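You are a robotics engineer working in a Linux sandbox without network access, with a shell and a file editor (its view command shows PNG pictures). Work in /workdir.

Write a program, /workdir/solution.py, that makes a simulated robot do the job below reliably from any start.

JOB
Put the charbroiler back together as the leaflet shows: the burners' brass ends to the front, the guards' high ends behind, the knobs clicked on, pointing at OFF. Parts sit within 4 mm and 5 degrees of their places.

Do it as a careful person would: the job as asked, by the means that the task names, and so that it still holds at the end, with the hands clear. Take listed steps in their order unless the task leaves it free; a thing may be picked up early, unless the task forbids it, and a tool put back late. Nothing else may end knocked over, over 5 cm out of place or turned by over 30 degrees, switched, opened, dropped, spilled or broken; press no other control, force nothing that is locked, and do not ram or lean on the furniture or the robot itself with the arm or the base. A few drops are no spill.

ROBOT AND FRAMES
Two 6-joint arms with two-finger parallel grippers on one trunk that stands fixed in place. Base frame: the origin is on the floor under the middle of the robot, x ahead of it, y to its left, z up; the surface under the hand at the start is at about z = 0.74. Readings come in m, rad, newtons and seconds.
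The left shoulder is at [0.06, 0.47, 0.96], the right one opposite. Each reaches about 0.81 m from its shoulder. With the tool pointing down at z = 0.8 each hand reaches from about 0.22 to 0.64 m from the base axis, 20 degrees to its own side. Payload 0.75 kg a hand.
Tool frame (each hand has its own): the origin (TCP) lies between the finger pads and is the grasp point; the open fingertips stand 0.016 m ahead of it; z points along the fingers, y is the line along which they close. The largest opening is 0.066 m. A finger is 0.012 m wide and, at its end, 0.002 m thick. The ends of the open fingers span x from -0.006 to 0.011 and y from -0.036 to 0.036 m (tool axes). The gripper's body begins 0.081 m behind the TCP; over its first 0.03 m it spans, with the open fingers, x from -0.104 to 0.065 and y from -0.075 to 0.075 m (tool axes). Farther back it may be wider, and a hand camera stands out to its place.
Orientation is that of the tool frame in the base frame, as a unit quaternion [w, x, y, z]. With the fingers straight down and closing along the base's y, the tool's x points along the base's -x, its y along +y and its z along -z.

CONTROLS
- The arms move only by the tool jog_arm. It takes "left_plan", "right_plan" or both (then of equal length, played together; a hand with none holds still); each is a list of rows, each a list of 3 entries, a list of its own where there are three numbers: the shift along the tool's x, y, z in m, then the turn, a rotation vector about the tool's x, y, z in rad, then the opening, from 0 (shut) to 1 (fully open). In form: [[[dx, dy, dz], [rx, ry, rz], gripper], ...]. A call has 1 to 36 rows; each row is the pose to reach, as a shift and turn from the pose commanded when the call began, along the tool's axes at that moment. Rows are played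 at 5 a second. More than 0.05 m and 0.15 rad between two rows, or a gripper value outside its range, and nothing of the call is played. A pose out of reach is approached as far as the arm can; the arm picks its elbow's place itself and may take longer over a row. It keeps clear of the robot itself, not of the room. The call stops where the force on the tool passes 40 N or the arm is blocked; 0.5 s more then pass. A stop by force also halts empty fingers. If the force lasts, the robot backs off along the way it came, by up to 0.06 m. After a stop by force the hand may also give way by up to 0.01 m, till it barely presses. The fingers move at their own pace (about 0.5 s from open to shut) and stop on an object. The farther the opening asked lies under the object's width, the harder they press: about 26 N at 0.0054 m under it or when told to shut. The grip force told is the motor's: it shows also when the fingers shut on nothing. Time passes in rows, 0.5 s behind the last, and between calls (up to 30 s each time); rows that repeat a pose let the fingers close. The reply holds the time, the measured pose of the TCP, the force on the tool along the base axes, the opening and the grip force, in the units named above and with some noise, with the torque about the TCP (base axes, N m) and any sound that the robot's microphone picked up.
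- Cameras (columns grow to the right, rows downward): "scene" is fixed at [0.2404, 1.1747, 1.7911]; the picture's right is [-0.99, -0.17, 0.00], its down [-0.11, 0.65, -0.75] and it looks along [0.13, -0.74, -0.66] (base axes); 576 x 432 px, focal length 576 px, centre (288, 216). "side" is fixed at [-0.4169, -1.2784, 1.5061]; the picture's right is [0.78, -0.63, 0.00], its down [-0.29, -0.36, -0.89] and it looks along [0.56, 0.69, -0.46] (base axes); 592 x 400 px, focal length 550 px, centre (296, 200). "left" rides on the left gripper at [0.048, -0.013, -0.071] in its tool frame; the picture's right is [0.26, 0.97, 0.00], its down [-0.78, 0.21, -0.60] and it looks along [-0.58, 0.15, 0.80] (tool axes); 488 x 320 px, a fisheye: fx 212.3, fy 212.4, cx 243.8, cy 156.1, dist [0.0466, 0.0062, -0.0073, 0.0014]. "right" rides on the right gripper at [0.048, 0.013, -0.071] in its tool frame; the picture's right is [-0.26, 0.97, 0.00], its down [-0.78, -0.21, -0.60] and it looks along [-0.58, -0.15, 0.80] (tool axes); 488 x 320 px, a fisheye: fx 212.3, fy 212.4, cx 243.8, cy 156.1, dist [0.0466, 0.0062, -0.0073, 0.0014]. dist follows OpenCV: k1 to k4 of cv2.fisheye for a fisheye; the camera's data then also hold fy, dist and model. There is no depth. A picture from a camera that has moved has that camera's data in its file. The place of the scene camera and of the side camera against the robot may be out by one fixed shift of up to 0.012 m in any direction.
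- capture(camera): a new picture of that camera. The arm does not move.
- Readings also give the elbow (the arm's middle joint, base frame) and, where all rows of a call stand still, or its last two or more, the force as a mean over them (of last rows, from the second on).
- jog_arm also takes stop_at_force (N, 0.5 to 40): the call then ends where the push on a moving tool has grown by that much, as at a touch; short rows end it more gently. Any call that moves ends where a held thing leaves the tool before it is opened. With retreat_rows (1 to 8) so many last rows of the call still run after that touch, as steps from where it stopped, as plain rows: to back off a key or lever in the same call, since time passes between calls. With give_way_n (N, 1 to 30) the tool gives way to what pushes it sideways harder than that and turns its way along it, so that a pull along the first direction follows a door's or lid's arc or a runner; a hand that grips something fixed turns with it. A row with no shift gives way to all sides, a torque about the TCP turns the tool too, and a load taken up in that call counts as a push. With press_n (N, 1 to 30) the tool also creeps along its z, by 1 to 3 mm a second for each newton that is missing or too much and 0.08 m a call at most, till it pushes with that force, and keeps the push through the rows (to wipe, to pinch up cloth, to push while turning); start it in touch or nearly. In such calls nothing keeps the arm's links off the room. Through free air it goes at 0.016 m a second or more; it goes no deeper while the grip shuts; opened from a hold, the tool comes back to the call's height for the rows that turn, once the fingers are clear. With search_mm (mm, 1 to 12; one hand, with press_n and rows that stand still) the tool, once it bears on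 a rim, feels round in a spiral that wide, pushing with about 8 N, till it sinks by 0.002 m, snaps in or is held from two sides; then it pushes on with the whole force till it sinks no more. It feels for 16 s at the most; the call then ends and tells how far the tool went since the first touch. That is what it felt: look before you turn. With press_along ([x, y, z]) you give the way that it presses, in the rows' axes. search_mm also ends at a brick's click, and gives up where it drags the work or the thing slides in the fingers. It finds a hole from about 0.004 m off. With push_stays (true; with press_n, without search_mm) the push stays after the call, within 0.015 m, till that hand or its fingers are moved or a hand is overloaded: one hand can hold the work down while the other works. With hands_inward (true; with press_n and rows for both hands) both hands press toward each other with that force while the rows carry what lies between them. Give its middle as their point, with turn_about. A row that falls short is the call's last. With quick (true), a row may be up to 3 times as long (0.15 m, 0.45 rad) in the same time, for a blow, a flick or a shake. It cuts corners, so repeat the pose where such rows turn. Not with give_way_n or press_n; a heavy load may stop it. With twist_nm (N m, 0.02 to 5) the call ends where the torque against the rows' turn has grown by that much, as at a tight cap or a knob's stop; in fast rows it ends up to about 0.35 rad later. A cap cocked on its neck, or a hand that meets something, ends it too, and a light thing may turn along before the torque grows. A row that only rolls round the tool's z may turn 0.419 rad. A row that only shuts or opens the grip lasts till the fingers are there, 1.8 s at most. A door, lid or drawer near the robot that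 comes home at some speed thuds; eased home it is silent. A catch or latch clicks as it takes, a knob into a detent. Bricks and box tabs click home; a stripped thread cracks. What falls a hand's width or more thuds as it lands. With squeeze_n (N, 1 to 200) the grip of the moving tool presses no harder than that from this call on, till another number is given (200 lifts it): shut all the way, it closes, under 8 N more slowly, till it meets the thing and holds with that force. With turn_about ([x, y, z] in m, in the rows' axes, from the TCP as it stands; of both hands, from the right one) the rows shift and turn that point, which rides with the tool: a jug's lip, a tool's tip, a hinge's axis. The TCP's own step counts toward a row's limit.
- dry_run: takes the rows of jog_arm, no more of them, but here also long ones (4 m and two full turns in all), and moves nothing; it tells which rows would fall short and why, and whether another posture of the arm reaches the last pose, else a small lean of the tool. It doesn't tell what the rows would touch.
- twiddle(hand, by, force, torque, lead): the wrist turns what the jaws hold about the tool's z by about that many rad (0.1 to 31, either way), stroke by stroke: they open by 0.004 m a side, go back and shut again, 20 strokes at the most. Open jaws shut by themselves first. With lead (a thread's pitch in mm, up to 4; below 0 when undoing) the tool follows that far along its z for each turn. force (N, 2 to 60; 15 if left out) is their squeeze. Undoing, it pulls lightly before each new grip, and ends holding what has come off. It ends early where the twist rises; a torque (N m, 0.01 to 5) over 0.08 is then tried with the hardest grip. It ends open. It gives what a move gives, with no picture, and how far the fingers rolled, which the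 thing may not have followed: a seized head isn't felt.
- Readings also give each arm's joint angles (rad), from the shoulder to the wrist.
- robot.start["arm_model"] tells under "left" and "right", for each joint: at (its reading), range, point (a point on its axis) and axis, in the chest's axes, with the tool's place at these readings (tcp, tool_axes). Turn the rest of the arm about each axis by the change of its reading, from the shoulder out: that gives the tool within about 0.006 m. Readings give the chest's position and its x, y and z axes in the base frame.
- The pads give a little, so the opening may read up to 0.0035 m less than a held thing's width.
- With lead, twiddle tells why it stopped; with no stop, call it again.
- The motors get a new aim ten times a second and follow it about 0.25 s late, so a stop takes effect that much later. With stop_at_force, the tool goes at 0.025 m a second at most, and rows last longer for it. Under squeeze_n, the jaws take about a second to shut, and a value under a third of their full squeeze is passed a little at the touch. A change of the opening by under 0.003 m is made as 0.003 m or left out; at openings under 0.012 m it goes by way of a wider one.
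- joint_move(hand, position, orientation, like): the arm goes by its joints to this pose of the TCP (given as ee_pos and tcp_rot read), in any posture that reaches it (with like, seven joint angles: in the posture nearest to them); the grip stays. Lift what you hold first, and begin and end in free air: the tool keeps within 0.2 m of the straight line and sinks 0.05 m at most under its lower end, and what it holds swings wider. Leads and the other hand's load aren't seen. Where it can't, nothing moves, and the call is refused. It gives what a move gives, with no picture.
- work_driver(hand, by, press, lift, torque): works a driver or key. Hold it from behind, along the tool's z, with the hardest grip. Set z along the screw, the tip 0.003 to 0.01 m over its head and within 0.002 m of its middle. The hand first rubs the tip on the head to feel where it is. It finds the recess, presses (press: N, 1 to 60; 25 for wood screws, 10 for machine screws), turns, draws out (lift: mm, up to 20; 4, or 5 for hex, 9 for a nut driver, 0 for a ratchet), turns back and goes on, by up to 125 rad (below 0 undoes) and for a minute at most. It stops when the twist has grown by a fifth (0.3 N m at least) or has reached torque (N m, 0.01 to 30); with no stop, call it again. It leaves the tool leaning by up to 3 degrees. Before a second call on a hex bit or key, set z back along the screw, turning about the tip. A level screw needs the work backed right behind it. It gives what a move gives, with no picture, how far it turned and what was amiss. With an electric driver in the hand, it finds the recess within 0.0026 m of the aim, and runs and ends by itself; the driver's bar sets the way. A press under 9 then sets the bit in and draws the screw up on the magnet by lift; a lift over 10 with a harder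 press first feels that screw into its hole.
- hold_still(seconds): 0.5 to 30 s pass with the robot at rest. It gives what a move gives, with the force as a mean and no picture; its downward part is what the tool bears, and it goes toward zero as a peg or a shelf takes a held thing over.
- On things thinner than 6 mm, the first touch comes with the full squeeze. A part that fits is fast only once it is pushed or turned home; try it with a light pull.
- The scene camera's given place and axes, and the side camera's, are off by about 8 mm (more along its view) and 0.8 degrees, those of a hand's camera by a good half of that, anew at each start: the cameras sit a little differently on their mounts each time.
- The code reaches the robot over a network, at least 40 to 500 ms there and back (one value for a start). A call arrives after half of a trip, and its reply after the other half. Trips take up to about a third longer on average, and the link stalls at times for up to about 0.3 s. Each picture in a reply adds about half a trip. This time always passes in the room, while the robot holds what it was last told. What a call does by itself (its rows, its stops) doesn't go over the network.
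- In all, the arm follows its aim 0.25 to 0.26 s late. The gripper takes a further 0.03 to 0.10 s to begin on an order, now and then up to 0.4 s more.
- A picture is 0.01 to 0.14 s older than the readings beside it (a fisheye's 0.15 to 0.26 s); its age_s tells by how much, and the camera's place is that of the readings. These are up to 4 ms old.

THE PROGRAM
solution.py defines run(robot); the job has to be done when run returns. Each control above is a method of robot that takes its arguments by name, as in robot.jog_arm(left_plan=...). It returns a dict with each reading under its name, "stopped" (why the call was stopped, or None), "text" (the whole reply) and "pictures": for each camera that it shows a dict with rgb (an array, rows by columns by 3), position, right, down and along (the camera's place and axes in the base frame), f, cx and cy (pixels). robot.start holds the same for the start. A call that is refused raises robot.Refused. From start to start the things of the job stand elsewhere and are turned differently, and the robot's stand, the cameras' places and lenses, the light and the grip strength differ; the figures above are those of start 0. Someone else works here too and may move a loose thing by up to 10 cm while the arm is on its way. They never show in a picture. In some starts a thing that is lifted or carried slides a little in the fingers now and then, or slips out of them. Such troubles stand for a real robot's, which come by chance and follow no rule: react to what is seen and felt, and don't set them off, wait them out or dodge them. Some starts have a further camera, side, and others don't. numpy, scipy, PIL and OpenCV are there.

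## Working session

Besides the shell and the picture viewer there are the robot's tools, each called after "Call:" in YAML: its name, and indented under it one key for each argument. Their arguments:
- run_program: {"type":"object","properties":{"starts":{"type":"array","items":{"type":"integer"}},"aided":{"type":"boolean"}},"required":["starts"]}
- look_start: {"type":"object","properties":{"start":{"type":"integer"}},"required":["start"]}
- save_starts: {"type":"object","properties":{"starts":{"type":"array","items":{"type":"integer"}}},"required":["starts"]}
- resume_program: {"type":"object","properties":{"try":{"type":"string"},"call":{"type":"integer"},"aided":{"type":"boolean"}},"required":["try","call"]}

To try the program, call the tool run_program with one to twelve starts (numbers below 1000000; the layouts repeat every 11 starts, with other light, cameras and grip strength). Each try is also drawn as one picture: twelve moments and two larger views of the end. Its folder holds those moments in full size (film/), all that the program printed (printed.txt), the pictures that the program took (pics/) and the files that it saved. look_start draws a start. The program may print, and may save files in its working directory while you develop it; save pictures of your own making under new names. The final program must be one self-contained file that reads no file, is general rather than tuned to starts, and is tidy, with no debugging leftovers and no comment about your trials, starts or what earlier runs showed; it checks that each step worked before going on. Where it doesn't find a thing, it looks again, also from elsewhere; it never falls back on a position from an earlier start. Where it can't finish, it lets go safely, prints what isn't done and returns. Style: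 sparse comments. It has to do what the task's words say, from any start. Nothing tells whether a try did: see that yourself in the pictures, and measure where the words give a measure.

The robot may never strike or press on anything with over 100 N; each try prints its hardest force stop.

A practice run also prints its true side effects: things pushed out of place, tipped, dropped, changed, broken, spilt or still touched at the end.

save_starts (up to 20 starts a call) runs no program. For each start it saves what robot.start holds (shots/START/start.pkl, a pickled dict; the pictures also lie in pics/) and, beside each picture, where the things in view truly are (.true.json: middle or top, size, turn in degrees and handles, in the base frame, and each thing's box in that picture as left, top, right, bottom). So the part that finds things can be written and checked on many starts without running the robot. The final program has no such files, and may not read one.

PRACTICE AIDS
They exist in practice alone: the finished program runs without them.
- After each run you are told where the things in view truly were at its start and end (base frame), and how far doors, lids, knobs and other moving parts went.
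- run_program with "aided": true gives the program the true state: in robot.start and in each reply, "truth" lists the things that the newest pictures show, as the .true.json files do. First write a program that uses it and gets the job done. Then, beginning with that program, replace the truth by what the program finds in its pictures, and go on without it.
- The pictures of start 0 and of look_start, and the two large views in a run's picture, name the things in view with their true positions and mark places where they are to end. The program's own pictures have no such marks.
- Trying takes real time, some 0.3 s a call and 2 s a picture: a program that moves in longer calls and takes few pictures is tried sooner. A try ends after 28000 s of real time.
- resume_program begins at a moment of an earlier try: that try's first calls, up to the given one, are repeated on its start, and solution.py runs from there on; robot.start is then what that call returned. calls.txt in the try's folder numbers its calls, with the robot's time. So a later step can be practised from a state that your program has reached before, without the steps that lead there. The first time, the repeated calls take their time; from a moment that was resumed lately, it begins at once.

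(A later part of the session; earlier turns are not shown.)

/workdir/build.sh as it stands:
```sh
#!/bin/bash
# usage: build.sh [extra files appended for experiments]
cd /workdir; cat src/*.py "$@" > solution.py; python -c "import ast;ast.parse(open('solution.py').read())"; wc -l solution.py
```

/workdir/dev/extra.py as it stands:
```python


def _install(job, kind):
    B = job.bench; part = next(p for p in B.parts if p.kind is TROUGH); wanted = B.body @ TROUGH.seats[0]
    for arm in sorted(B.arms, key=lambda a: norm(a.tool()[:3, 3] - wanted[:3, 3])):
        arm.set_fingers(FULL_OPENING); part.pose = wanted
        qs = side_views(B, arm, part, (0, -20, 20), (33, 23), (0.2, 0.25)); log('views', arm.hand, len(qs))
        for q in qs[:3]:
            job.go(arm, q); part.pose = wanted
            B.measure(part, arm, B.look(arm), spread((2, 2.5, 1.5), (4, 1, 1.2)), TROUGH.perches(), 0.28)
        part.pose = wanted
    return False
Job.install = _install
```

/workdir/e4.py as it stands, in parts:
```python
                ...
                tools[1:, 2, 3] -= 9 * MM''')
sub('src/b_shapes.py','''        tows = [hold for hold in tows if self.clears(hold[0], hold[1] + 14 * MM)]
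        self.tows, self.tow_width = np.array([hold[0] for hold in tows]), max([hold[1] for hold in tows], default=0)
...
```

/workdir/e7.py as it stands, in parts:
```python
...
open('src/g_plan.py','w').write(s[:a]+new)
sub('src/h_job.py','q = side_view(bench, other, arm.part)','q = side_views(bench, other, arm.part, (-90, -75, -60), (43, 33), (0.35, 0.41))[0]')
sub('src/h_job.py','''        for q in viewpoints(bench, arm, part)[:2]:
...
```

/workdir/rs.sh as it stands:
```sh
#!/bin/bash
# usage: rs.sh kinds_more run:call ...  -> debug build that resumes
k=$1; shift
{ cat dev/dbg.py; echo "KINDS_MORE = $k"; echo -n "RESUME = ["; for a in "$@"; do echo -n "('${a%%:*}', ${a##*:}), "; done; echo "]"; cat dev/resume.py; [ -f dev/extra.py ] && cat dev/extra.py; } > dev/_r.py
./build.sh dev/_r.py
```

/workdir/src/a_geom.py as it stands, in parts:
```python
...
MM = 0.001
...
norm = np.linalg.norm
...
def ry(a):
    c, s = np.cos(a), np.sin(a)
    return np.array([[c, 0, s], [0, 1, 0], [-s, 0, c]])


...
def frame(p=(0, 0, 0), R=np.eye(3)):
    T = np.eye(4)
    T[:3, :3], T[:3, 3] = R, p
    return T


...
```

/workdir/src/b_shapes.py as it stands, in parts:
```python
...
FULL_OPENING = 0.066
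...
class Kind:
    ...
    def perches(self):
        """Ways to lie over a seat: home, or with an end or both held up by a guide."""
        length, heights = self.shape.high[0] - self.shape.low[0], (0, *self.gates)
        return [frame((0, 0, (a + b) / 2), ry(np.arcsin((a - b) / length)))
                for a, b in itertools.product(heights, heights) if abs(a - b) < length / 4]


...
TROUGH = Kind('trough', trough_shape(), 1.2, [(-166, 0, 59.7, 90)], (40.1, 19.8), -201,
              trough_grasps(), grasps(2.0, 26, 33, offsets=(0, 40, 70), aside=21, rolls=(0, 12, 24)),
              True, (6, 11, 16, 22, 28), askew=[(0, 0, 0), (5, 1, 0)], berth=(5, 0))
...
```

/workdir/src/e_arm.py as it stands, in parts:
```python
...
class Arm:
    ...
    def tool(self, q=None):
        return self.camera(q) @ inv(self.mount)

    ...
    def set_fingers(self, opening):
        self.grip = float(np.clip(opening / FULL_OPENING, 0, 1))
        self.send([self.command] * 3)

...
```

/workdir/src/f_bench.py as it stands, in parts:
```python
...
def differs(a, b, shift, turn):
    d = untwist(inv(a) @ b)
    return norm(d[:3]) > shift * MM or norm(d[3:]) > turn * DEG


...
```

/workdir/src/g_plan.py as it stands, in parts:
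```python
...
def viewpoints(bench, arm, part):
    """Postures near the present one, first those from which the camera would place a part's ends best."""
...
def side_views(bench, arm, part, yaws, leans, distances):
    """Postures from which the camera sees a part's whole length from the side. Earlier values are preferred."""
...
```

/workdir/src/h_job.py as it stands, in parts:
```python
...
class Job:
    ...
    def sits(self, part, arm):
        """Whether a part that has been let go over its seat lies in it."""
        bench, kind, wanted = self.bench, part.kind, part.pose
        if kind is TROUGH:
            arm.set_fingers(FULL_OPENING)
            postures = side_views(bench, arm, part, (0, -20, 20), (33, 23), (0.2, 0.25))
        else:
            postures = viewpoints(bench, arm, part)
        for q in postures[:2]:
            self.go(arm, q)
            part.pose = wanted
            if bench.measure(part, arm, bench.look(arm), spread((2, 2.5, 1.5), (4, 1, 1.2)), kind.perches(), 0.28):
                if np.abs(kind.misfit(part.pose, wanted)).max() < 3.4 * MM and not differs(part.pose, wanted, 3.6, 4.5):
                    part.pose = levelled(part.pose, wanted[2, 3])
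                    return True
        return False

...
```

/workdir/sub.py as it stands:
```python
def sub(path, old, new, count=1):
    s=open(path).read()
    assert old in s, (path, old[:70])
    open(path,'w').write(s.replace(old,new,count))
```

```bash
cd /workdir && rm -f dev/extra.py && cat > e8.py <<'EOF'
from sub import sub
sub('src/b_shapes.py', '''        """Ways to lie over a seat: home, or with an end or both held up by a guide."""
        length, heights = self.shape.high[0] - self.shape.low[0], (0, *self.gates)
        return [frame((0, 0, (a + b) / 2), ry(np.arcsin((a - b) / length)))
                for a, b in itertools.product(heights, heights) if abs(a - b) < length / 4]
''', '''        """Ways to lie over a seat: home, or with an end or both held up by a guide. A trough can overlap it far."""
        length, heights = self.shape.high[0] - self.shape.low[0], (0, *self.gates)
        return [frame((np.sign(b - a) * overlap * MM, 0, (a + b) / 2), ry(np.arcsin((a - b) / length)))
                for a, b in itertools.product(heights, heights) if abs(a - b) < length / 4
                for overlap in ((3, 9, 15, 22) if self is TROUGH and a != b else (0,))]
''')
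EOF
PYTHONPATH=. python3 e8.py && ./rs.sh 2 035_start56:945 && grep -n "" runs/035_start56/log.txt | awk '$2>=780 && $2<=950' | grep -v creep | cut -c1-200 | head -70
```

```text
2434 solution.py
603: 784 look body n190 s0.63 dtool [-0.4  0.2 -0.2 -0.  -0.1 -0. ]
604: 784 measure guard True n381 s0.49 d [ 2.1  0.3  0.8  0.3 -0.5 -0.1] true-mine [0.2 0.2 1.3] yaw 0.2
605: 784 SITS guard [ 2.1  0.3  0.   0.   0.  -0.1] true-mine [-0.1  0.   2.1] yaw 0.2
606: 784 PLAN trough [ 635. -686.  740.] cost 0.8 0.1s seat 0 r p-16 r0 o-53 w2 t0 z0 op7.0 h50 | r p-16 r0 o-53 w2 t0 z0 op7.0 h54
607: 787 look body n0 s0.00 dtool [0. 0. 0. 0. 0. 0.]
608: 787 measure trough True n331 s0.52 d [ 0.9  2.3  0.   0.   0.  -0.8] true-mine [0.5 0.6 0. ] yaw 0.3
610: 789 look body n0 s0.00 dtool [0. 0. 0. 0. 0. 0.]
611: 789 measure trough True n432 s0.45 d [-0.9  0.   0.   0.   0.   0.3] true-mine [1.4 0.5 0. ] yaw 0.0
614: 793 fingers 0.0 -> 2.4 F33 moved [ 0.2 -0.  -0.2 -0.1  0.1  0. ]
617: 796 look body n0 s0.00 dtool [0. 0. 0. 0. 0. 0.] | load s0.43/12 d[-0.9 -0.2  0.1 -0.3 -0.   0. ] true-mine [ 0.8  0.6 -0.5] yaw -0.1
618: 796 PLAN trough [ 633. -685.  789.] cost 0.0 0.1s seat 0 r p-16 r-0 o-55 w2 t0 z0 op7.0 h54
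619: 799 look body n198 s0.57 dtool [ 0.1 -0.4 -0.5  0.1  0.   0.1] | load s0.54/3 d[ 0.5  0.6  0.4  0.6 -0.5  0.2] | x0.6 y6.2,5.9 z53.5,55.6 true-mine [ 0.1  0.  -1.2] yaw 0.1
621: 802 look body n188 s0.65 dtool [-0.   0.6  0.2 -0.1 -0.  -0.1] | load s0.46/3 d[ 0.1 -0.2  0.6 -0.1  0.2 -0. ] | x-0.4 y5.7,6.6 z42.3,40.8 true-mine [-0.3 -0.9  0.7] yaw -0.2
623: 807 look body n166 s0.64 dtool [ 0.1 -0.2  0.1 -0.   0.  -0. ] | load s0.50/3 d[-0.   0.3 -0.1  0.2  0.1  0.2] | x-0.8 y5.2,4.6 z44.7,43.3 true-mine [ 0.1 -0.7  1.3] yaw 0.2
625: 809 look body n197 s0.65 dtool [-0.2  0.2 -0.1 -0.  -0.  -0. ] | load s0.46/3 d[ 0.1  0.  -0.1 -0.1  0.1 -0.2] | x1.8 y2.9,4.8 z35.1,33.6 true-mine [-0.5 -1.7  1. ] yaw 0.5
627: 811 look body n222 s0.59 dtool [ 0.  -0.1  0.1 -0.   0.   0. ] | load s0.50/3 d[ 0.  -0.2  0.  -0.1 -0.  -0. ] | x0.2 y-0.6,-0.5 z25.4,23.1 true-mine [-0.  -1.2  1. ] yaw 0.0
629: 813 look body n195 s0.60 dtool [ 0.   0.4  0.1  0.  -0.  -0. ] | load s0.49/3 d[-0.4 -0.   0.  -0.1  0.1  0.1] | x1.7 y1.2,1.4 z10.8,10.3 true-mine [-0.3 -1.1  0.8] yaw 0.0
633: 819 look body n512 s0.54 dtool [-0.1 -0.6 -0.   0.1 -0.  -0. ]
634: 819 measure trough True n389 s0.56 d [-3.9  2.5  7.4  2.9 -4.1  1.1] true-mine [ 4.8 -2.4 -7. ] yaw -1.0
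635: 821 look body n545 s0.60 dtool [ 0.1  0.3  0.1 -0.1  0.1 -0.2]
636: 821 measure trough True n192 s0.56 d [-0.4  3.1 19.4  0.4 11.3 -0.4] true-mine [ -4.1  -3.8 -18.7] yaw 0.4
637: 821 MISSEATED trough [-0.4  3.1 19.4  0.4 11.3 -0.4] true-mine [ -4.1  -3.8 -18.7] yaw 0.4
638: 821 PLAN trough [356. -69. 819.] cost 0.6 0.2s seat 0 r p0 r0 o-54 w2 t0 z0 op7.0 h50 | r p0 r0 o-54 w2 t0 z0 op7.0 h54
639: 824 look body n513 s0.55 dtool [ 0.1  0.   0.  -0.   0.  -0. ]
640: 824 measure trough True n402 s0.45 d [-2.  -0.2 -2.7  1.3  0.9 -0. ] true-mine [ -1.8  -3.2 -16.4] yaw 0.4
642: 826 look body n452 s0.58 dtool [ 0.  -0.2 -0.1  0.   0.  -0. ]
643: 826 measure trough True n416 s0.46 d [ 0.4  0.6  0.5 -0.8  0.2 -0. ] true-mine [ -2.4  -4.1 -16.8] yaw 0.4
646: 831 fingers 0.0 -> 0.0 F23 moved [-0.3  0.3  1.2 -0.1  0.1 -0. ]
647: 832 TROUBLE the fingers missed a trough
649: 833 PLAN trough [355. -71. 817.] cost 0.6 0.3s seat 0 l p-8 r0 o54 w2 t0 z0 op7.0 h50 | l p-8 r0 o54 w2 t0 z0 op7.0 h54
650: 837 look body n345 s0.72 dtool [-0.  -0.1  0.1  0.1  0.   0. ]
651: 837 measure trough True n383 s0.35 d [ 1.3 -0.9  0.4 -0.1  0.  -0.4] true-mine [ -3.7  -3.2 -16.9] yaw 0.9
653: 839 look body n323 s0.66 dtool [-0.1  0.1 -0.  -0.  -0.  -0. ]
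654: 839 measure trough True n381 s0.42 d [ 1.  -0.6  1.6 -0.   0.4  0.7] true-mine [ -5.1  -2.5 -18.2] yaw 0.1
657: 845 fingers 0.0 -> 2.4 F33 moved [ 0.5  1.4 -0.1 -0.  -0.1 -0.1]
660: 848 look body n245 s0.69 dtool [-0.1 -0.1  0.5  0.1  0.   0.1] | load s0.37/12 d[-0.5 -0.   3.   0.7  2.5  0.1] true-mine [ -3.5  -0.6 -12.6] yaw 0.4
661: 848 PLAN trough [357. -72. 869.] cost 0.0 0.1s seat 0 l p-10 r1 o54 w2 t0 z0 op7.0 h54
662: 850 look body n277 s0.64 dtool [-0.1  0.2 -0.1 -0.  -0.  -0. ] | load s0.40/3 d[-0.   0.2 -0.3 -0.6  0.1  0.1] | x-0.2 y4.1,3.9 z57.6,56.8 true-mine [ -0.4  -0.1 -14.9] yaw 0.1
664: 853 look body n219 s0.60 dtool [ 0.3 -0.1 -0.1  0.   0.  -0. ] | load s0.47/3 d[ 1.5 -0.3  4.5  0.3  5.5 -0.2] | x4.7 y5.2,6.2 z24.0,43.2 true-mine [-4.3 -0.6 -1.2] yaw 0.8
666: 858 look body n244 s0.67 dtool [-0.1 -0.2  0.1 -0.  -0.  -0.1] | load s0.40/12 d[-1.5 -0.6  0.2 -0.   0.  -0.1] | x0.6 y5.7,5.5 z38.6,40.5 true-mine [-3.  -0.4 -1.3] yaw 0.1
668: 863 look body n287 s0.66 dtool [-0.  -0.1 -0.1 -0.2 -0.   0.1] | load s0.36/3 d[-0.1  0.5  0.3  0.1 -0.2  0.1] | x-1.6 y4.7,4.0 z43.7,42.7 true-mine [-3.1 -0.2 -0.9] yaw 0.3
670: 866 look body n299 s0.62 dtool [ 0.   0.  -0.1 -0.   0.   0. ] | load s0.33/3 d[ 0.1 -0.3  0.4 -0.4  0.2  0. ] | x0.2 y5.1,5.6 z44.9,45.2 true-mine [-2.7 -0.3 -0.7] yaw -0.1
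672: 868 look body n199 s0.64 dtool [ 0.1  0.1  0.1  0.1  0.  -0. ] | load s0.44/3 d[ 0.9  0.5 -0.   0.1  5.   0. ] | x5.5 y5.1,4.5 z16.1,36.8 true-mine [-5.9  0.3  4.9] yaw 0.2
676: 872 look body n235 s0.72 dtool [-0.2 -0.3  0.1  0.  -0.   0.1] | load s0.32/12 d[-1.7 -0.2  0.2 -0.1  0.1 -0. ] | x-1.9 y3.8,3.6 z16.6,33.4 true-mine [-3.9  0.   4.4] yaw 0.1
678: 876 look body n197 s0.74 dtool [ 0.2  0.1 -0.2  0.   0.  -0.1] | load s0.44/3 d[ 0.4  0.1  1.8  0.2  9.1 -0.1] | x8.1 y-0.6,0.6 z-11.4,36.7 true-mine [-9.8  0.1 15.3] yaw -0.3
679: 876 TROUBLE a trough has swung in the fingers
681: 877 PLAN trough [359. -61. 858.] cost 0.0 0.1s seat 0 l p-30 r0 o56 w2 t0 z0 op7.0 h54
682: 879 look body n214 s0.72 dtool [ 0.   0.  -0.1  0.   0.  -0.1] | load s0.44/3 d[-0.9 -0.2  0.5 -0.4 -1.7  0. ] | x-2.5 y4.3,4.9 z56.7,51.8 true-mine [-4.5  0.4 14.1] yaw -0.1
684: 881 look body n233 s0.75 dtool [-0.1  0.1  0.2  0.   0.   0. ] | load s0.40/3 d[ 0.   0.2 -0.   0.1 -0.3  0. ] | x-0.1 y5.2,4.3 z45.4,42.9 true-mine [-3.7  0.3 14.2] yaw -0.7
686: 883 look body n217 s0.77 dtool [ 0.   0.1 -0.1 -0.   0.   0.1] | load s0.41/3 d[ 0.  -0.6  0.7  1.1  0.3 -0.1] | x-1.1 y5.5,4.9 z30.9,30.6 true-mine [-3.5 -1.7 15.5] yaw 0.2
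688: 888 look body n245 s0.73 dtool [ 0.  -0.2 -0.   0.  -0.  -0. ] | load s0.38/3 d[-0.4  0.8 -0.2 -1.1 -1.1  0.2] | x-1.6 y-2.7,-0.5 z27.9,23.4 true-mine [-3.4 -0.2 13.7] yaw 0.4
690: 891 look body n211 s0.72 dtool [ 0.1  0.2 -0.2 -0.1  0.   0. ] | load s0.44/3 d[ 1.5 -0.5  2.3  0.7  5.  -0.2] | x4.5 y0.5,0.9 z6.5,23.6 true-mine [-6.4 -0.6 21.3] yaw -0.1
692: 896 look body n241 s0.78 dtool [-0.2 -0.1  0.3  0.  -0.   0. ] | load s0.42/12 d[-1.6  0.4 -3.  -0.4 -6.   0.2] | x-5.2 y-0.8,-0.6 z45.4,23.2 true-mine [-1.6 -0.1 12.1] yaw -0.0
694: 898 look body n213 s0.69 dtool [ 0.3 -0.  -0.   0.   0.  -0. ] | load s0.41/3 d[ 2.7 -0.3 -0.8 -0.6  1.2 -0.2] | x3.7 y-2.2,0.0 z20.2,24.0 true-mine [-6.9  0.1 13.2] yaw -0.6
696: 900 look body n194 s0.68 dtool [-0.2  0.1  0.  -0.  -0.   0. ] | load s0.46/3 d[-1.8  0.   0.   0.7  1.   0. ] | x0.1 y1.1,0.1 z4.8,12.2 true-mine [-4.9 -0.4 13.8] yaw 0.3
700: 906 look body n431 s0.62 dtool [ 0.1 -0.1 -0.2  0.  -0.  -0. ]
701: 906 measure trough True n312 s0.61 d [-4.   1.4 11.   2.   7.5 -1.1] true-mine [-6.1 -1.6 -0.5] yaw 1.0
702: 908 look body n534 s0.67 dtool [-0.2 -0.3  0.2 -0.   0.1  0.1]
703: 908 measure trough True n255 s0.58 d [-4.5  1.8 12.5  0.6  4.8 -0.9] true-mine [-4.7 -2.4 -2.1] yaw 0.9
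704: 908 MISSEATED trough [-4.5  1.8 12.5  0.6  4.8 -0.9] true-mine [-4.7 -2.4 -2.1] yaw 0.9
705: 908 PLAN trough [357. -73. 812.] cost 0.6 0.4s seat 0 r p8 r0 o54 w2 t-0 z0 op7.0 h50 | r p8 r0 o54 w2 t0 z0 op7.0 h54
706: 912 look body n332 s0.55 dtool [-0.   0.1 -0.  -0.  -0.1 -0. ]
707: 912 measure trough True n427 s0.56 d [ 1.5 -0.4  0.9  1.4  1.1  1.2] true-mine [-6.6 -1.4 -2.8] yaw -0.3
709: 914 look body n233 s0.60 dtool [ 0.6 -0.2  0.2  0.   0.1 -0. ]
710: 914 measure trough True n398 s0.50 d [ 0.1 -0.4 -0.6 -0.3  0.7  0. ] true-mine [-6.9 -1.2 -2.2] yaw -0.3
713: 917 fingers 0.0 -> 2.4 F32 moved [ 0.1  0.1 -0.1 -0.1 -0.  -0.1]
716: 920 look body n125 s0.70 dtool [-0.2 -0.1 -0.2  0.  -0.   0.1] | load s0.61/12 d[ 1.3 -1.2  3.5  1.3  5.8  0.3] true-mine [-8.6 -1.7  6. ] yaw 0.3
717: 920 PLAN trough [357. -66. 854.] cost 0.0 0.1s seat 0 r p2 r1 o52 w2 t0 z0 op7.0 h54
718: 922 look body n153 s0.66 dtool [ 0.2  0.1 -0.1 -0.  -0.   0. ] | load s0.50/12 d[-0.3  0.1  0.1  0.  -0.6  0.1] | x-1.6 y5.2,5.8 z56.0,52.7 true-mine [-8.3 -2.2  5.9] yaw -0.1
720: 927 look body n153 s0.65 dtool [-0.3 -0.3  0.3  0.  -0.1 -0. ] | load s0.55/3 d[ 0.9 -0.1  0.  -0.2  0.1 -0.1] | x2.3 y4.6,4.6 z44.2,45.0 true-mine [-9.8 -1.7  5.7] yaw 0.1
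```

```bash
cd /workdir && cat > e9.py <<'EOF'
from sub import sub
sub('src/h_job.py', '''        """Whether a part that has been let go over its seat lies in it."""
        bench, kind, wanted = self.bench, part.kind, part.pose
        if kind is TROUGH:
            arm.set_fingers(FULL_OPENING)
            postures = side_views(bench, arm, part, (0, -20, 20), (33, 23), (0.2, 0.25))
        else:
            postures = viewpoints(bench, arm, part)
''', '''        """Whether a part that has been let go over its seat lies in it. A trough is either in its pocket or far above it."""
        bench, kind, wanted = self.bench, part.kind, part.pose
        if kind is TROUGH:
            arm.set_fingers(FULL_OPENING)
            postures, limit = side_views(bench, arm, part, (0, -20, 20), (33, 23), (0.2, 0.25)), 7
        else:
            postures, limit = viewpoints(bench, arm, part), 3.5
''')
sub('src/h_job.py', '''.max() < 3.4 * MM and not differs(part.pose, wanted, 3.6, 4.5):''', '''.max() < limit * MM and not differs(part.pose, wanted, limit, 1.3 * limit):''')
EOF
PYTHONPATH=. python3 e9.py && cat > dev/extra.py <<'EOF'


_old_install = Job.install
def _install(job, kind):
    B = job.bench; part = next(p for p in B.parts if p.kind is TROUGH); wanted = B.body @ TROUGH.seats[0]
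    part.seat, part.level, part.pose = None, False, wanted
    arm = min(B.arms, key=lambda a: norm(a.tool()[:3, 3] - wanted[:3, 3]))
    if job.sits(part, arm): part.seat = 0
    return _old_install(job, TROUGH)
Job.install = _install
EOF
./rs.sh 1 035_start56:945
```

```text
2444 solution.py
```

Call:
resume_program:
  try: "035_start56"
  call: 945
  aided: true

```text
start 56: the program ran to its end; ended at 1911 s after 40 calls; force stops 0; side effects: none; picture: runs/038_start56/film.png
truly, at the start (base frame, m): tube burner middle [0.245, 0.263, 0.752], turned 27.0 degrees; flame radiant middle [0.474, 0.268, 0.753], turned -2.0 degrees; tube burner middle [0.343, 0.282, 0.752], turned -4.0 degrees; flame radiant middle [0.598, 0.252, 0.753], turned -4.0 degrees; tube burner middle [0.412, 0.251, 0.752], turned -1.0 degrees; flame radiant middle [0.678, 0.281, 0.753], turned 0.0 degrees; cast iron grate middle [0.263, -0.385, 0.752], turned 16.0 degrees; cast iron grate middle [0.374, -0.42, 0.752], turned -1.0 degrees; cast iron grate middle [0.467, -0.388, 0.752], turned 8.0 degrees; cast iron grate middle [0.573, -0.449, 0.752], turned 4.0 degrees; cast iron grate middle [0.698, -0.442, 0.752], turned 14.0 degrees; splash guard middle [0.441, 0.417, 0.781], turned -91.0 degrees; splash guard middle [0.367, 0.533, 0.781], turned -91.0 degrees; grease trough middle [0.626, -0.686, 0.76], turned -145.0 degrees; gas knob middle [0.267, -0.552, 0.755], turned -175.0 degrees; gas knob middle [0.35, -0.628, 0.755], turned -92.0 degrees
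truly, at the end (base frame, m): flame radiant middle [0.519, 0.029, 0.835], turned 90.0 degrees; flame radiant middle [0.52, -0.169, 0.835], turned -90.0 degrees; flame radiant middle [0.521, -0.071, 0.835], turned -90.0 degrees; cast iron grate middle [0.519, -0.19, 0.868], turned 90.0 degrees; cast iron grate middle [0.52, 0.05, 0.868], turned -90.0 degrees; cast iron grate middle [0.521, -0.131, 0.868], turned -90.0 degrees; cast iron grate middle [0.521, -0.009, 0.868], turned 90.0 degrees; cast iron grate middle [0.52, -0.07, 0.868], turned 90.0 degrees; splash guard middle [0.52, 0.089, 0.927], turned -90.0 degrees; splash guard middle [0.521, -0.229, 0.927], turned -90.0 degrees; grease trough middle [0.353, -0.072, 0.82], turned -90.0 degrees; gas knob middle [0.267, -0.552, 0.755], turned -175.0 degrees; gas knob middle [0.35, -0.628, 0.755], turned -92.0 degrees; gas knob middle [0.45, -0.586, 0.755], turned -113.0 degrees; charbroiler middle [0.459, -0.07, 0.855], turned -90.0 degrees
seated 335210 calls 40 sim 1911 cpu 21
```

```bash
cd /workdir && grep -v creep runs/038_start56/log.txt | cut -c1-190
```

```text
   0 RESUME 035_start56 945
   3 look body n827 s0.57 dtool [-0. -0. -0.  0. -0.  0.]
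   3 measure trough True n384 s0.55 d [-14.1  -2.    8.9   0.2   6.5  -0.8] true-mine [0.2 1.3 1.5] yaw 0.9
   5 look body n859 s0.61 dtool [ 0.4  0.  -0.4  0.  -0.  -0.1]
   5 measure trough True n349 s0.60 d [-13.5  -0.7   9.5   2.4   6.3  -0.5] true-mine [-0.2  0.7  0.9] yaw 0.4
   5 MISSEATED trough [-13.5  -0.7   9.5   2.4   6.3  -0.5] true-mine [-0.2  0.7  0.9] yaw 0.4
   5 PLAN trough [360. -82. 809.] cost 0.6 0.2s seat 0 r p0 r0 o-54 w2 t0 z0 op7.0 h50 | r p0 r0 o-54 w2 t0 z0 op7.0 h54
   8 look body n585 s0.58 dtool [ 0.2 -0.2  0.3 -0.   0.  -0.1]
   8 measure trough True n444 s0.54 d [ 0.2  1.1 -0.9 -1.2 -0.6 -0.2] true-mine [-0.1 -0.8  1.8] yaw 0.6
  10 look body n480 s0.53 dtool [-0.1  0.1 -0.4  0.  -0.  -0. ]
  10 measure trough True n452 s0.46 d [ 0.6  0.8 -0.3  0.1 -0.2  1.1] true-mine [-0.7 -1.6  2.1] yaw -0.5
  16 fingers 0.0 -> 2.4 F33 moved [ 0.3 -0.2 -0.1  0.   0.   0. ]
  19 look body n291 s0.54 dtool [ 0.1 -0.2  0.1 -0.   0.1  0.1] | load s0.61/3 d[-1.6 -0.1 -1.  -0.3  0.   0. ] true-mine [-1.7 -0.8  2.6] yaw -0.3
  19 PLAN trough [358. -78. 859.] cost 0.0 0.1s seat 0 r p1 r-0 o-56 w2 t0 z0 op7.0 h54
  21 look body n230 s0.60 dtool [ 0.3  0.2 -0.3 -0.   0.  -0.1] | load s0.54/3 d[-0.1  0.3 -0.5  0.   0.3  0.2] | x-1.6 y4.8,4.2 z55.0,52.8 true-mine [-1.2 -1.3  1.4] yaw 0.2
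  24 look body n239 s0.57 dtool [-0.1  0.1 -0.1  0.  -0.  -0. ] | load s0.55/3 d[ 0.  -0.1 -0.2 -0.1  0.1 -0.1] | x0.3 y4.9,5.3 z44.0,42.9 true-mine [-1.9 -0.9  0.8] yaw -0.1
  26 look body n202 s0.59 dtool [-0.2 -0.   0.3 -0.  -0.   0. ] | load s0.56/3 d[ 0.  -0.1  0.2 -0.  -0.1 -0.1] | x1.7 y4.0,4.8 z34.2,32.7 true-mine [-2.4 -1.1  0.9] yaw -0.2
  31 look body n218 s0.50 dtool [-0.2  0.2 -0.1 -0.1 -0.  -0. ] | load s0.58/3 d[-0.   0.1 -0.1 -0.   0.   0. ] | x0.8 y0.4,0.7 z25.1,23.8 true-mine [-2.5 -1.2  0.9] yaw -0.0
  33 look body n228 s0.45 dtool [-0.   0.4 -0.5 -0.  -0.  -0. ] | load s0.50/3 d[ 0.   0.2  0.3  0.4 -0.   0.1] | x0.5 y-0.0,0.3 z14.2,12.2 true-mine [-2.2 -1.8  1.1] yaw -0.0
  40 look body n834 s0.60 dtool [ 0.  -0.1  0.1  0.  -0.  -0.1]
  40 measure trough True n336 s0.57 d [-1.6 -2.  -1.   1.1  0.  -0.7] true-mine [0.  2.6 1.3] yaw 0.7
  40 SITS trough [-1.6 -2.   0.   0.   0.  -0.7] true-mine [0.  2.2 0.3] yaw 0.7
  40 END sim 1911 s cpu 21 s
```

```bash
cd /workdir && rm -f dev/extra.py && ./build.sh dev/dbg.py && (OMP_NUM_THREADS=1 K=guard,trough,knob timeout 550 python3 t18.py 2 3 4 5 6 > o1.txt 2>&1 & OMP_NUM_THREADS=1 K=guard,trough,knob timeout 550 python3 t18.py 7 8 9 10 11 12 > o2.txt 2>&1; wait; tail -n 30 o1.txt o2.txt | cut -c1-200)
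```

```text
2409 solution.py
==> o1.txt <==
2 gu1 gu4R gu1 tr1 kn0 kn0 kn3R kn0 | route 35 6s max 0.7 plan 2s max 0.2
3 gu1 gu3R gu1 tr1 kn0 kn0 kn3 | route 32 6s max 0.7 plan 1s max 0.1
4 gu3 gu4R gu1 tr1 kn0 kn0 kn2 | route 33 8s max 1.2 plan 2s max 0.2
5 gu1 gu3R gu1 <90T24> tr1 kn0 kn1 kn3R kn0 | route 37 7s max 1.1 plan 2s max 0.2
6 gu2 gu3R gu1 tr1 kn0 kn0 kn3R kn0 | route 36 7s max 1.1 plan 2s max 0.3

==> o2.txt <==
7 gu4R gu1 gu5 tr1 kn0 kn0 kn0 | route 33 5s max 0.8 plan 2s max 0.2
8 gu1 gu4R gu1 tr1 kn0 kn1 kn3R kn0 | route 35 6s max 1.1 plan 2s max 0.3
9 gu1 gu3R gu1 tr1 kn1 kn1 kn3R kn0 | route 36 5s max 0.5 plan 2s max 0.2
10 gu2 gu3R gu1 tr1 kn0 kn0 kn3R kn0 | route 35 7s max 1.1 plan 2s max 0.2
11 gu3 gu4R gu0 tr1 kn0 kn0 kn0 | route 32 6s max 1.0 plan 2s max 0.2
12 gu3 gu3R gu0 tr1 kn0 kn0 kn1 | route 33 7s max 1.1 plan 2s max 0.2
```

Call:
run_program:
  starts: [63,64,65,66,67,68]
  aided: true

```text
start 63: the program ran to its end; ended at 2325 s after 1062 calls; force stops 0; side effects: none; picture: runs/039_start63/film.png
truly, at the start (base frame, m): tube burner middle [0.307, 0.322, 0.752], turned 2.0 degrees; flame radiant middle [0.522, 0.364, 0.753], turned -5.0 degrees; tube burner middle [0.387, 0.345, 0.752], turned -4.0 degrees; flame radiant middle [0.604, 0.335, 0.753], turned 3.0 degrees; tube burner middle [0.45, 0.371, 0.752], turned 3.0 degrees; flame radiant middle [0.699, 0.343, 0.753], turned 6.0 degrees; cast iron grate middle [0.281, -0.293, 0.752], turned 164.0 degrees; cast iron grate middle [0.414, -0.3, 0.752], turned -3.0 degrees; cast iron grate middle [0.511, -0.307, 0.752], turned -5.0 degrees; cast iron grate middle [0.641, -0.29, 0.752], turned -164.0 degrees; cast iron grate middle [0.769, -0.313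, 0.752], turned 9.0 degrees; splash guard middle [0.528, 0.516, 0.781], turned -90.0 degrees; splash guard middle [0.544, 0.64, 0.781], turned -130.0 degrees; grease trough middle [0.654, -0.486, 0.76], turned 176.0 degrees; gas knob middle [0.364, -0.475, 0.755], turned -72.0 degrees; gas knob middle [0.494, -0.55, 0.755], turned -112.0 degrees
truly, at the end (base frame, m): tube burner middle [0.57, 0.129, 0.802], turned -90.0 degrees; tube burner middle [0.571, 0.031, 0.802], turned -90.0 degrees; flame radiant middle [0.569, 0.128, 0.835], turned 90.0 degrees; tube burner middle [0.569, -0.07, 0.802], turned -90.0 degrees; flame radiant middle [0.571, 0.031, 0.835], turned 90.0 degrees; cast iron grate middle [0.571, -0.091, 0.868], turned -90.0 degrees; cast iron grate middle [0.571, 0.151, 0.868], turned -90.0 degrees; cast iron grate middle [0.57, -0.03, 0.868], turned -90.0 degrees; cast iron grate middle [0.57, 0.092, 0.868], turned -90.0 degrees; cast iron grate middle [0.57, 0.031, 0.868], turned 90.0 degrees; splash guard middle [0.571, -0.129, 0.927], turned -90.0 degrees; splash guard middle [0.57, 0.189, 0.927], turned -90.0 degrees; grease trough middle [0.404, 0.028, 0.82], turned -90.0 degrees; gas knob middle [0.338, -0.07, 0.836], turned -90.0 degrees; gas knob middle [0.338, 0.03, 0.836], turned -90.0 degrees; gas knob middle [0.338, 0.13, 0.836], turned -90.0 degrees
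a burner is not where it was seen
a grate slipped out of the fingers
a guard slipped out of the fingers
all parts are in place
seated 335213 calls 1062 sim 2325 cpu 314

start 64: the program ran to its end; ended at 1559 s after 585 calls; force stops 0; side effects: none; picture: runs/039_start64/film.png
truly, at the start (base frame, m): tube burner middle [0.259, 0.4, 0.752], turned 13.0 degrees; flame radiant middle [0.48, 0.339, 0.753], turned -1.0 degrees; tube burner middle [0.335, 0.333, 0.752], turned 2.0 degrees; flame radiant middle [0.556, 0.37, 0.753], turned -3.0 degrees; tube burner middle [0.4, 0.347, 0.752], turned -2.0 degrees; flame radiant middle [0.671, 0.358, 0.753], turned -3.0 degrees; cast iron grate middle [0.274, -0.329, 0.752], turned 1.0 degrees; cast iron grate middle [0.365, -0.306, 0.752], turned -5.0 degrees; cast iron grate middle [0.466, -0.286, 0.752], turned 4.0 degrees; cast iron grate middle [0.56, -0.31, 0.752], turned 0.0 degrees; cast iron grate middle [0.752, -0.357, 0.752], turned -88.0 degrees; splash guard middle [0.471, 0.527, 0.781], turned -91.0 degrees; splash guard middle [0.556, 0.594, 0.781], turned -81.0 degrees; grease trough middle [0.671, -0.553, 0.76], turned -131.0 degrees; gas knob middle [0.293, -0.532, 0.755], turned -43.0 degrees; gas knob middle [0.361, -0.515, 0.755], turned -108.0 degrees
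truly, at the end (base frame, m): tube burner middle [0.52, 0.031, 0.802], turned -90.0 degrees; flame radiant middle [0.521, 0.128, 0.835], turned -90.0 degrees; tube burner middle [0.519, 0.131, 0.802], turned -90.0 degrees; flame radiant middle [0.521, -0.069, 0.835], turned -90.0 degrees; tube burner middle [0.519, -0.07, 0.802], turned -90.0 degrees; flame radiant middle [0.519, 0.03, 0.835], turned 90.0 degrees; cast iron grate middle [0.31, -0.701, 0.752], turned 0.0 degrees; cast iron grate middle [0.521, -0.091, 0.868], turned 90.0 degrees; cast iron grate middle [0.521, 0.15, 0.868], turned 90.0 degrees; cast iron grate middle [0.521, -0.03, 0.868], turned -89.0 degrees; cast iron grate middle [0.52, 0.09, 0.868], turned 90.0 degrees; splash guard middle [0.471, 0.527, 0.781], turned -91.0 degrees; splash guard middle [0.556, 0.594, 0.781], turned -81.0 degrees; grease trough middle [0.671, -0.553, 0.76], turned -131.0 degrees; gas knob middle [0.293, -0.532, 0.755], turned -43.0 degrees; gas knob middle [0.361, -0.515, 0.755], turned -108.0 degrees
a radiant is not where it was seen
a grate is not where it was seen
no grate can be taken
not done: grates, guards, troughs, knobs
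seated 334000 calls 585 sim 1559 cpu 324

start 65: the program ran to its end; ended at 1912 s after 940 calls; force stops 0; side effects: none; picture: runs/039_start65/film.png
truly, at the start (base frame, m): tube burner middle [0.253, 0.328, 0.752], turned 21.0 degrees; flame radiant middle [0.476, 0.312, 0.753], turned -5.0 degrees; tube burner middle [0.33, 0.31, 0.752], turned 0.0 degrees; flame radiant middle [0.565, 0.293, 0.753], turned 4.0 degrees; tube burner middle [0.395, 0.317, 0.752], turned 9.0 degrees; flame radiant middle [0.661, 0.279, 0.753], turned 1.0 degrees; cast iron grate middle [0.231, -0.341, 0.752], turned 10.0 degrees; cast iron grate middle [0.361, -0.356, 0.752], turned 8.0 degrees; cast iron grate middle [0.483, -0.349, 0.752], turned -2.0 degrees; cast iron grate middle [0.56, -0.36, 0.752], turned 0.0 degrees; cast iron grate middle [0.745, -0.377, 0.752], turned 53.0 degrees; splash guard middle [0.384, 0.483, 0.781], turned -92.0 degrees; splash guard middle [0.501, 0.576, 0.781], turned -92.0 degrees; grease trough middle [0.528, -0.652, 0.76], turned -165.0 degrees; gas knob middle [0.297, -0.572, 0.755], turned -158.0 degrees; gas knob middle [0.384, -0.552, 0.755], turned -92.0 degrees
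truly, at the end (base frame, m): tube burner middle [0.521, -0.119, 0.802], turned -90.0 degrees; flame radiant middle [0.519, -0.119, 0.835], turned -90.0 degrees; tube burner middle [0.519, -0.021, 0.802], turned -90.0 degrees; flame radiant middle [0.519, 0.078, 0.835], turned 90.0 degrees; tube burner middle [0.52, 0.079, 0.802], turned -90.0 degrees; flame radiant middle [0.521, -0.019, 0.835], turned 90.0 degrees; cast iron grate middle [0.521, -0.14, 0.868], turned -90.0 degrees; cast iron grate middle [0.521, 0.101, 0.868], turned -90.0 degrees; cast iron grate middle [0.52, -0.081, 0.868], turned -90.0 degrees; cast iron grate middle [0.521, 0.04, 0.868], turned 90.0 degrees; cast iron grate middle [0.521, -0.019, 0.868], turned 90.0 degrees; splash guard middle [0.52, -0.179, 0.927], turned -90.0 degrees; splash guard middle [0.521, 0.139, 0.927], turned -90.0 degrees; grease trough middle [0.355, -0.02, 0.82], turned -90.0 degrees; gas knob middle [0.288, 0.08, 0.836], turned -90.0 degrees; gas knob middle [0.288, -0.12, 0.836], turned -90.0 degrees
all parts are in place
seated 335213 calls 940 sim 1912 cpu 253

start 66: the program ran to its end; ended at 2218 s after 935 calls; force stops 0; side effects: none; picture: runs/039_start66/film.png
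truly, at the start (base frame, m): tube burner middle [0.237, 0.181, 0.752], turned -20.0 degrees; flame radiant middle [0.477, 0.206, 0.753], turned -3.0 degrees; tube burner middle [0.328, 0.224, 0.752], turned -9.0 degrees; flame radiant middle [0.56, 0.234, 0.753], turned 1.0 degrees; tube burner middle [0.406, 0.188, 0.752], turned 3.0 degrees; flame radiant middle [0.652, 0.233, 0.753], turned -169.0 degrees; cast iron grate middle [0.282, -0.463, 0.752], turned 10.0 degrees; cast iron grate middle [0.38, -0.46, 0.752], turned 0.0 degrees; cast iron grate middle [0.472, -0.457, 0.752], turned -2.0 degrees; cast iron grate middle [0.615, -0.457, 0.752], turned 2.0 degrees; cast iron grate middle [0.743, -0.365, 0.752], turned -160.0 degrees; splash guard middle [0.389, 0.393, 0.781], turned -93.0 degrees; splash guard middle [0.561, 0.514, 0.781], turned 57.0 degrees; grease trough middle [0.542, -0.752, 0.76], turned 164.0 degrees; gas knob middle [0.332, -0.68, 0.755], turned -136.0 degrees; gas knob middle [0.392, -0.64, 0.755], turned -90.0 degrees
truly, at the end (base frame, m): tube burner middle [0.52, -0.12, 0.802], turned -90.0 degrees; flame radiant middle [0.521, -0.219, 0.835], turned -90.0 degrees; tube burner middle [0.52, -0.22, 0.802], turned -90.0 degrees; flame radiant middle [0.52, -0.119, 0.835], turned -90.0 degrees; cast iron grate middle [0.521, -0.241, 0.868], turned -90.0 degrees; cast iron grate middle [0.52, 0.001, 0.868], turned -90.0 degrees; cast iron grate middle [0.521, -0.182, 0.868], turned -90.0 degrees; cast iron grate middle [0.521, -0.06, 0.868], turned -90.0 degrees; cast iron grate middle [0.521, -0.121, 0.868], turned -90.0 degrees; splash guard middle [0.519, 0.039, 0.927], turned -90.0 degrees; splash guard middle [0.521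, -0.279, 0.927], turned -90.0 degrees; grease trough middle [0.353, -0.121, 0.82], turned -90.0 degrees; gas knob middle [0.288, -0.12, 0.836], turned -90.0 degrees; gas knob middle [0.288, -0.22, 0.836], turned -90.0 degrees; gas knob middle [0.288, -0.02, 0.836], turned -90.0 degrees
all parts are in place
seated 335213 calls 935 sim 2218 cpu 244

start 67: the program ran to its end; ended at 1855 s after 900 calls; force stops 0; side effects: none; picture: runs/039_start67/film.png
truly, at the start (base frame, m): tube burner middle [0.245, 0.263, 0.752], turned 27.0 degrees; flame radiant middle [0.474, 0.268, 0.753], turned -2.0 degrees; tube burner middle [0.343, 0.282, 0.752], turned -4.0 degrees; flame radiant middle [0.598, 0.252, 0.753], turned -4.0 degrees; tube burner middle [0.412, 0.251, 0.752], turned -1.0 degrees; flame radiant middle [0.678, 0.281, 0.753], turned 0.0 degrees; cast iron grate middle [0.263, -0.386, 0.752], turned 16.0 degrees; cast iron grate middle [0.374, -0.42, 0.752], turned -1.0 degrees; cast iron grate middle [0.467, -0.388, 0.752], turned 8.0 degrees; cast iron grate middle [0.573, -0.45, 0.752], turned 4.0 degrees; cast iron grate middle [0.698, -0.442, 0.752], turned 14.0 degrees; splash guard middle [0.441, 0.417, 0.781], turned -91.0 degrees; splash guard middle [0.367, 0.533, 0.781], turned -92.0 degrees; grease trough middle [0.625, -0.686, 0.76], turned -145.0 degrees; gas knob middle [0.267, -0.552, 0.755], turned -175.0 degrees; gas knob middle [0.35, -0.628, 0.755], turned -92.0 degrees
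truly, at the end (base frame, m): tube burner middle [0.519, -0.069, 0.802], turned -90.0 degrees; flame radiant middle [0.519, 0.029, 0.835], turned 90.0 degrees; tube burner middle [0.52, 0.029, 0.802], turned -90.0 degrees; flame radiant middle [0.52, -0.169, 0.835], turned -90.0 degrees; tube burner middle [0.52, -0.169, 0.802], turned -90.0 degrees; flame radiant middle [0.521, -0.071, 0.835], turned -90.0 degrees; cast iron grate middle [0.521, -0.191, 0.868], turned 90.0 degrees; cast iron grate middle [0.52, 0.05, 0.868], turned -90.0 degrees; cast iron grate middle [0.521, -0.131, 0.868], turned -89.0 degrees; cast iron grate middle [0.52, -0.01, 0.868], turned 90.0 degrees; cast iron grate middle [0.521, -0.07, 0.868], turned 90.0 degrees; splash guard middle [0.521, -0.229, 0.927], turned -90.0 degrees; splash guard middle [0.521, 0.089, 0.927], turned -90.0 degrees; grease trough middle [0.355, -0.07, 0.82], turned -90.0 degrees; gas knob middle [0.288, 0.03, 0.836], turned -90.0 degrees; gas knob middle [0.288, -0.17, 0.836], turned -90.0 degrees
all parts are in place
seated 335213 calls 900 sim 1855 cpu 239

start 68: the program ran to its end; ended at 2052 s after 977 calls; force stops 0; side effects: none; picture: runs/039_start68/film.png
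truly, at the start (base frame, m): tube burner middle [0.272, 0.256, 0.752], turned 3.0 degrees; flame radiant middle [0.53, 0.305, 0.753], turned 0.0 degrees; tube burner middle [0.367, 0.326, 0.752], turned 20.0 degrees; flame radiant middle [0.615, 0.333, 0.753], turned 5.0 degrees; tube burner middle [0.46, 0.319, 0.752], turned 3.0 degrees; flame radiant middle [0.692, 0.31, 0.753], turned 0.0 degrees; cast iron grate middle [0.33, -0.361, 0.752], turned 2.0 degrees; cast iron grate middle [0.431, -0.349, 0.752], turned -5.0 degrees; cast iron grate middle [0.529, -0.345, 0.752], turned 1.0 degrees; cast iron grate middle [0.628, -0.352, 0.752], turned -5.0 degrees; cast iron grate middle [0.762, -0.427, 0.752], turned 26.0 degrees; splash guard middle [0.468, 0.497, 0.781], turned -85.0 degrees; splash guard middle [0.473, 0.629, 0.781], turned 111.0 degrees; grease trough middle [0.663, -0.637, 0.76], turned -1.0 degrees; gas knob middle [0.323, -0.551, 0.755], turned -104.0 degrees; gas knob middle [0.456, -0.526, 0.755], turned -109.0 degrees
truly, at the end (base frame, m): tube burner middle [0.569, 0.081, 0.802], turned -90.0 degrees; flame radiant middle [0.569, 0.08, 0.835], turned 90.0 degrees; tube burner middle [0.57, -0.119, 0.802], turned -90.0 degrees; flame radiant middle [0.571, -0.119, 0.835], turned -90.0 degrees; tube burner middle [0.57, -0.021, 0.802], turned -90.0 degrees; flame radiant middle [0.57, -0.022, 0.835], turned -90.0 degrees; cast iron grate middle [0.571, -0.141, 0.868], turned 90.0 degrees; cast iron grate middle [0.57, 0.1, 0.868], turned -90.0 degrees; cast iron grate middle [0.571, -0.082, 0.868], turned -90.0 degrees; cast iron grate middle [0.57, 0.04, 0.868], turned 90.0 degrees; cast iron grate middle [0.571, -0.021, 0.868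], turned 90.0 degrees; splash guard middle [0.571, -0.179, 0.927], turned -90.0 degrees; splash guard middle [0.571, 0.139, 0.927], turned -90.0 degrees; grease trough middle [0.403, -0.022, 0.82], turned 90.0 degrees; gas knob middle [0.338, -0.12, 0.836], turned -90.0 degrees; gas knob middle [0.338, 0.08, 0.836], turned -90.0 degrees
the right arm was stopped
all parts are in place
seated 335213 calls 977 sim 2052 cpu 279
```

```bash
cd /workdir && cat lg.sh && ./lg.sh 039_start64 200 | tail -32
```

```text
#!/bin/bash
# usage: lg.sh run  -> key events
grep -E "PLAN|RAKE|TROUBLE|SITS|MISSEATED|!!|search|survey|Error|slow|END" /workdir/runs/$1/log.txt | cut -c1-${2:-170}
 391 PLAN grate [328.  32. 820.] cost 2.4 0.1s seat 1 l p24 r0 o0 w10 t0 z0 op5.0 h50 | l p24 r0 o0 w10 t0 z0 op5.0 h26
 403 PLAN grate [332.  29. 875.] cost 0.0 0.1s seat 1 l p23 r0 o-0 w10 t0 z0 op5.0 h26
 427 SITS grate [-1.1  1.3  0.   0.   0.  -0.5] true-mine [-0.6 -0.6  0.7] yaw 0.4
 427 PLAN grate [ 566. -308.  740.] cost inf 0.1s seat None 
 427 RAKE grate (array([  0., 120.,   0.]), 0.026000000000000002, True, 'roll 0') [0, 0, 0, 0, 0]
 438 PLAN grate [ 447. -311.  740.] cost 1.1 0.2s seat 2 r p40 r0 o-0 w41 t0 z0 op5.0 h50 | r p40 r0 o-0 w41 t0 z0 op5.0 h26
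 450 PLAN grate [ 444. -310.  788.] cost 0.1 0.1s seat 2 r p39 r-0 o-0 w41 t0 z0 op5.0 h26
 473 SITS grate [0.4 1.3 0.  0.  0.  0.5] true-mine [1.2 0.7 0.7] yaw 0.5
 473 PLAN grate [ 213. -355.  740.] cost inf 0.0s seat None 
 473 RAKE grate None []
 473 PLAN grate [ 757. -356.  740.] cost inf 0.1s seat None 
 473 RAKE grate (array([-180.,    0.,    0.]), 0.026000000000000002, True, 'roll 0') [16, 16, 16, 16, 16, 16, 16]
 486 PLAN grate [ 578. -364.  740.] cost 7.2 0.3s seat 3 r p32 r0 o-0 w41 t-11 z0 op5.0 h50 | r p32 r0 o-0 w41 t0 z0 op5.0 h50 | l p24 r0 o-0 w41 t0 z0 op5.0 h50 | l p24 r0 o-0 w41 t0 z0 op5.0 h26
 498 PLAN grate [ 578. -366.  789.] cost 3.2 0.2s seat 3 r p31 r-0 o-1 w41 t0 z0 op5.0 h50 | l p24 r0 o-0 w41 t0 z0 op5.0 h50 | l p24 r0 o-0 w41 t0 z0 op5.0 h26
 515 PLAN grate [325.  67. 820.] cost 0.4 0.2s seat 3 l p24 r0 o-0 w41 t0 z0 op5.0 h50 | l p24 r0 o-0 w41 t0 z0 op5.0 h26
 529 PLAN grate [327.  67. 870.] cost 0.0 0.1s seat 3 l p23 r0 o-1 w41 t0 z0 op5.0 h26
 552 SITS grate [-0.3  1.1  0.   0.   0.  -0.1] true-mine [-0.3 -0.7  0.7] yaw 0.1
 552 PLAN grate [ 213. -355.  740.] cost inf 0.0s seat None 
 552 RAKE grate None []
 552 PLAN grate [ 213. -355.  740.] cost inf 0.0s seat None 
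 552 RAKE grate (array([-210.,    0.,    0.]), 0.026000000000000002, True, 'roll 0') [16, 16, 16, 16, 16, 16, 16, 16]
 564 PLAN grate [ 226. -562.  740.] cost inf 2.3s seat None 
 564 RAKE grate (array([-120.,    0.,    0.]), 0.026000000000000002, True, 'roll 20') [20, 20, 20, 20, 20]
 574 PLAN grate [ 230. -679.  740.] cost inf 11.0s seat None 
 574 RAKE grate (array([-23.3, -86.9,   0. ]), 0.026000000000000002, True, 'roll 0') [8, 8, 8, 8]
 584 PLAN grate [ 316. -700.  740.] cost inf 22.6s seat None 
 584 RAKE grate None []
 584 PLAN grate [ 316. -700.  740.] cost inf 16.3s seat None 
 584 RAKE grate None []
 584 PLAN grate [ 316. -700.  740.] cost inf 17.7s seat None 
 584 RAKE grate None []
 585 END sim 1559 s cpu 324 s
```

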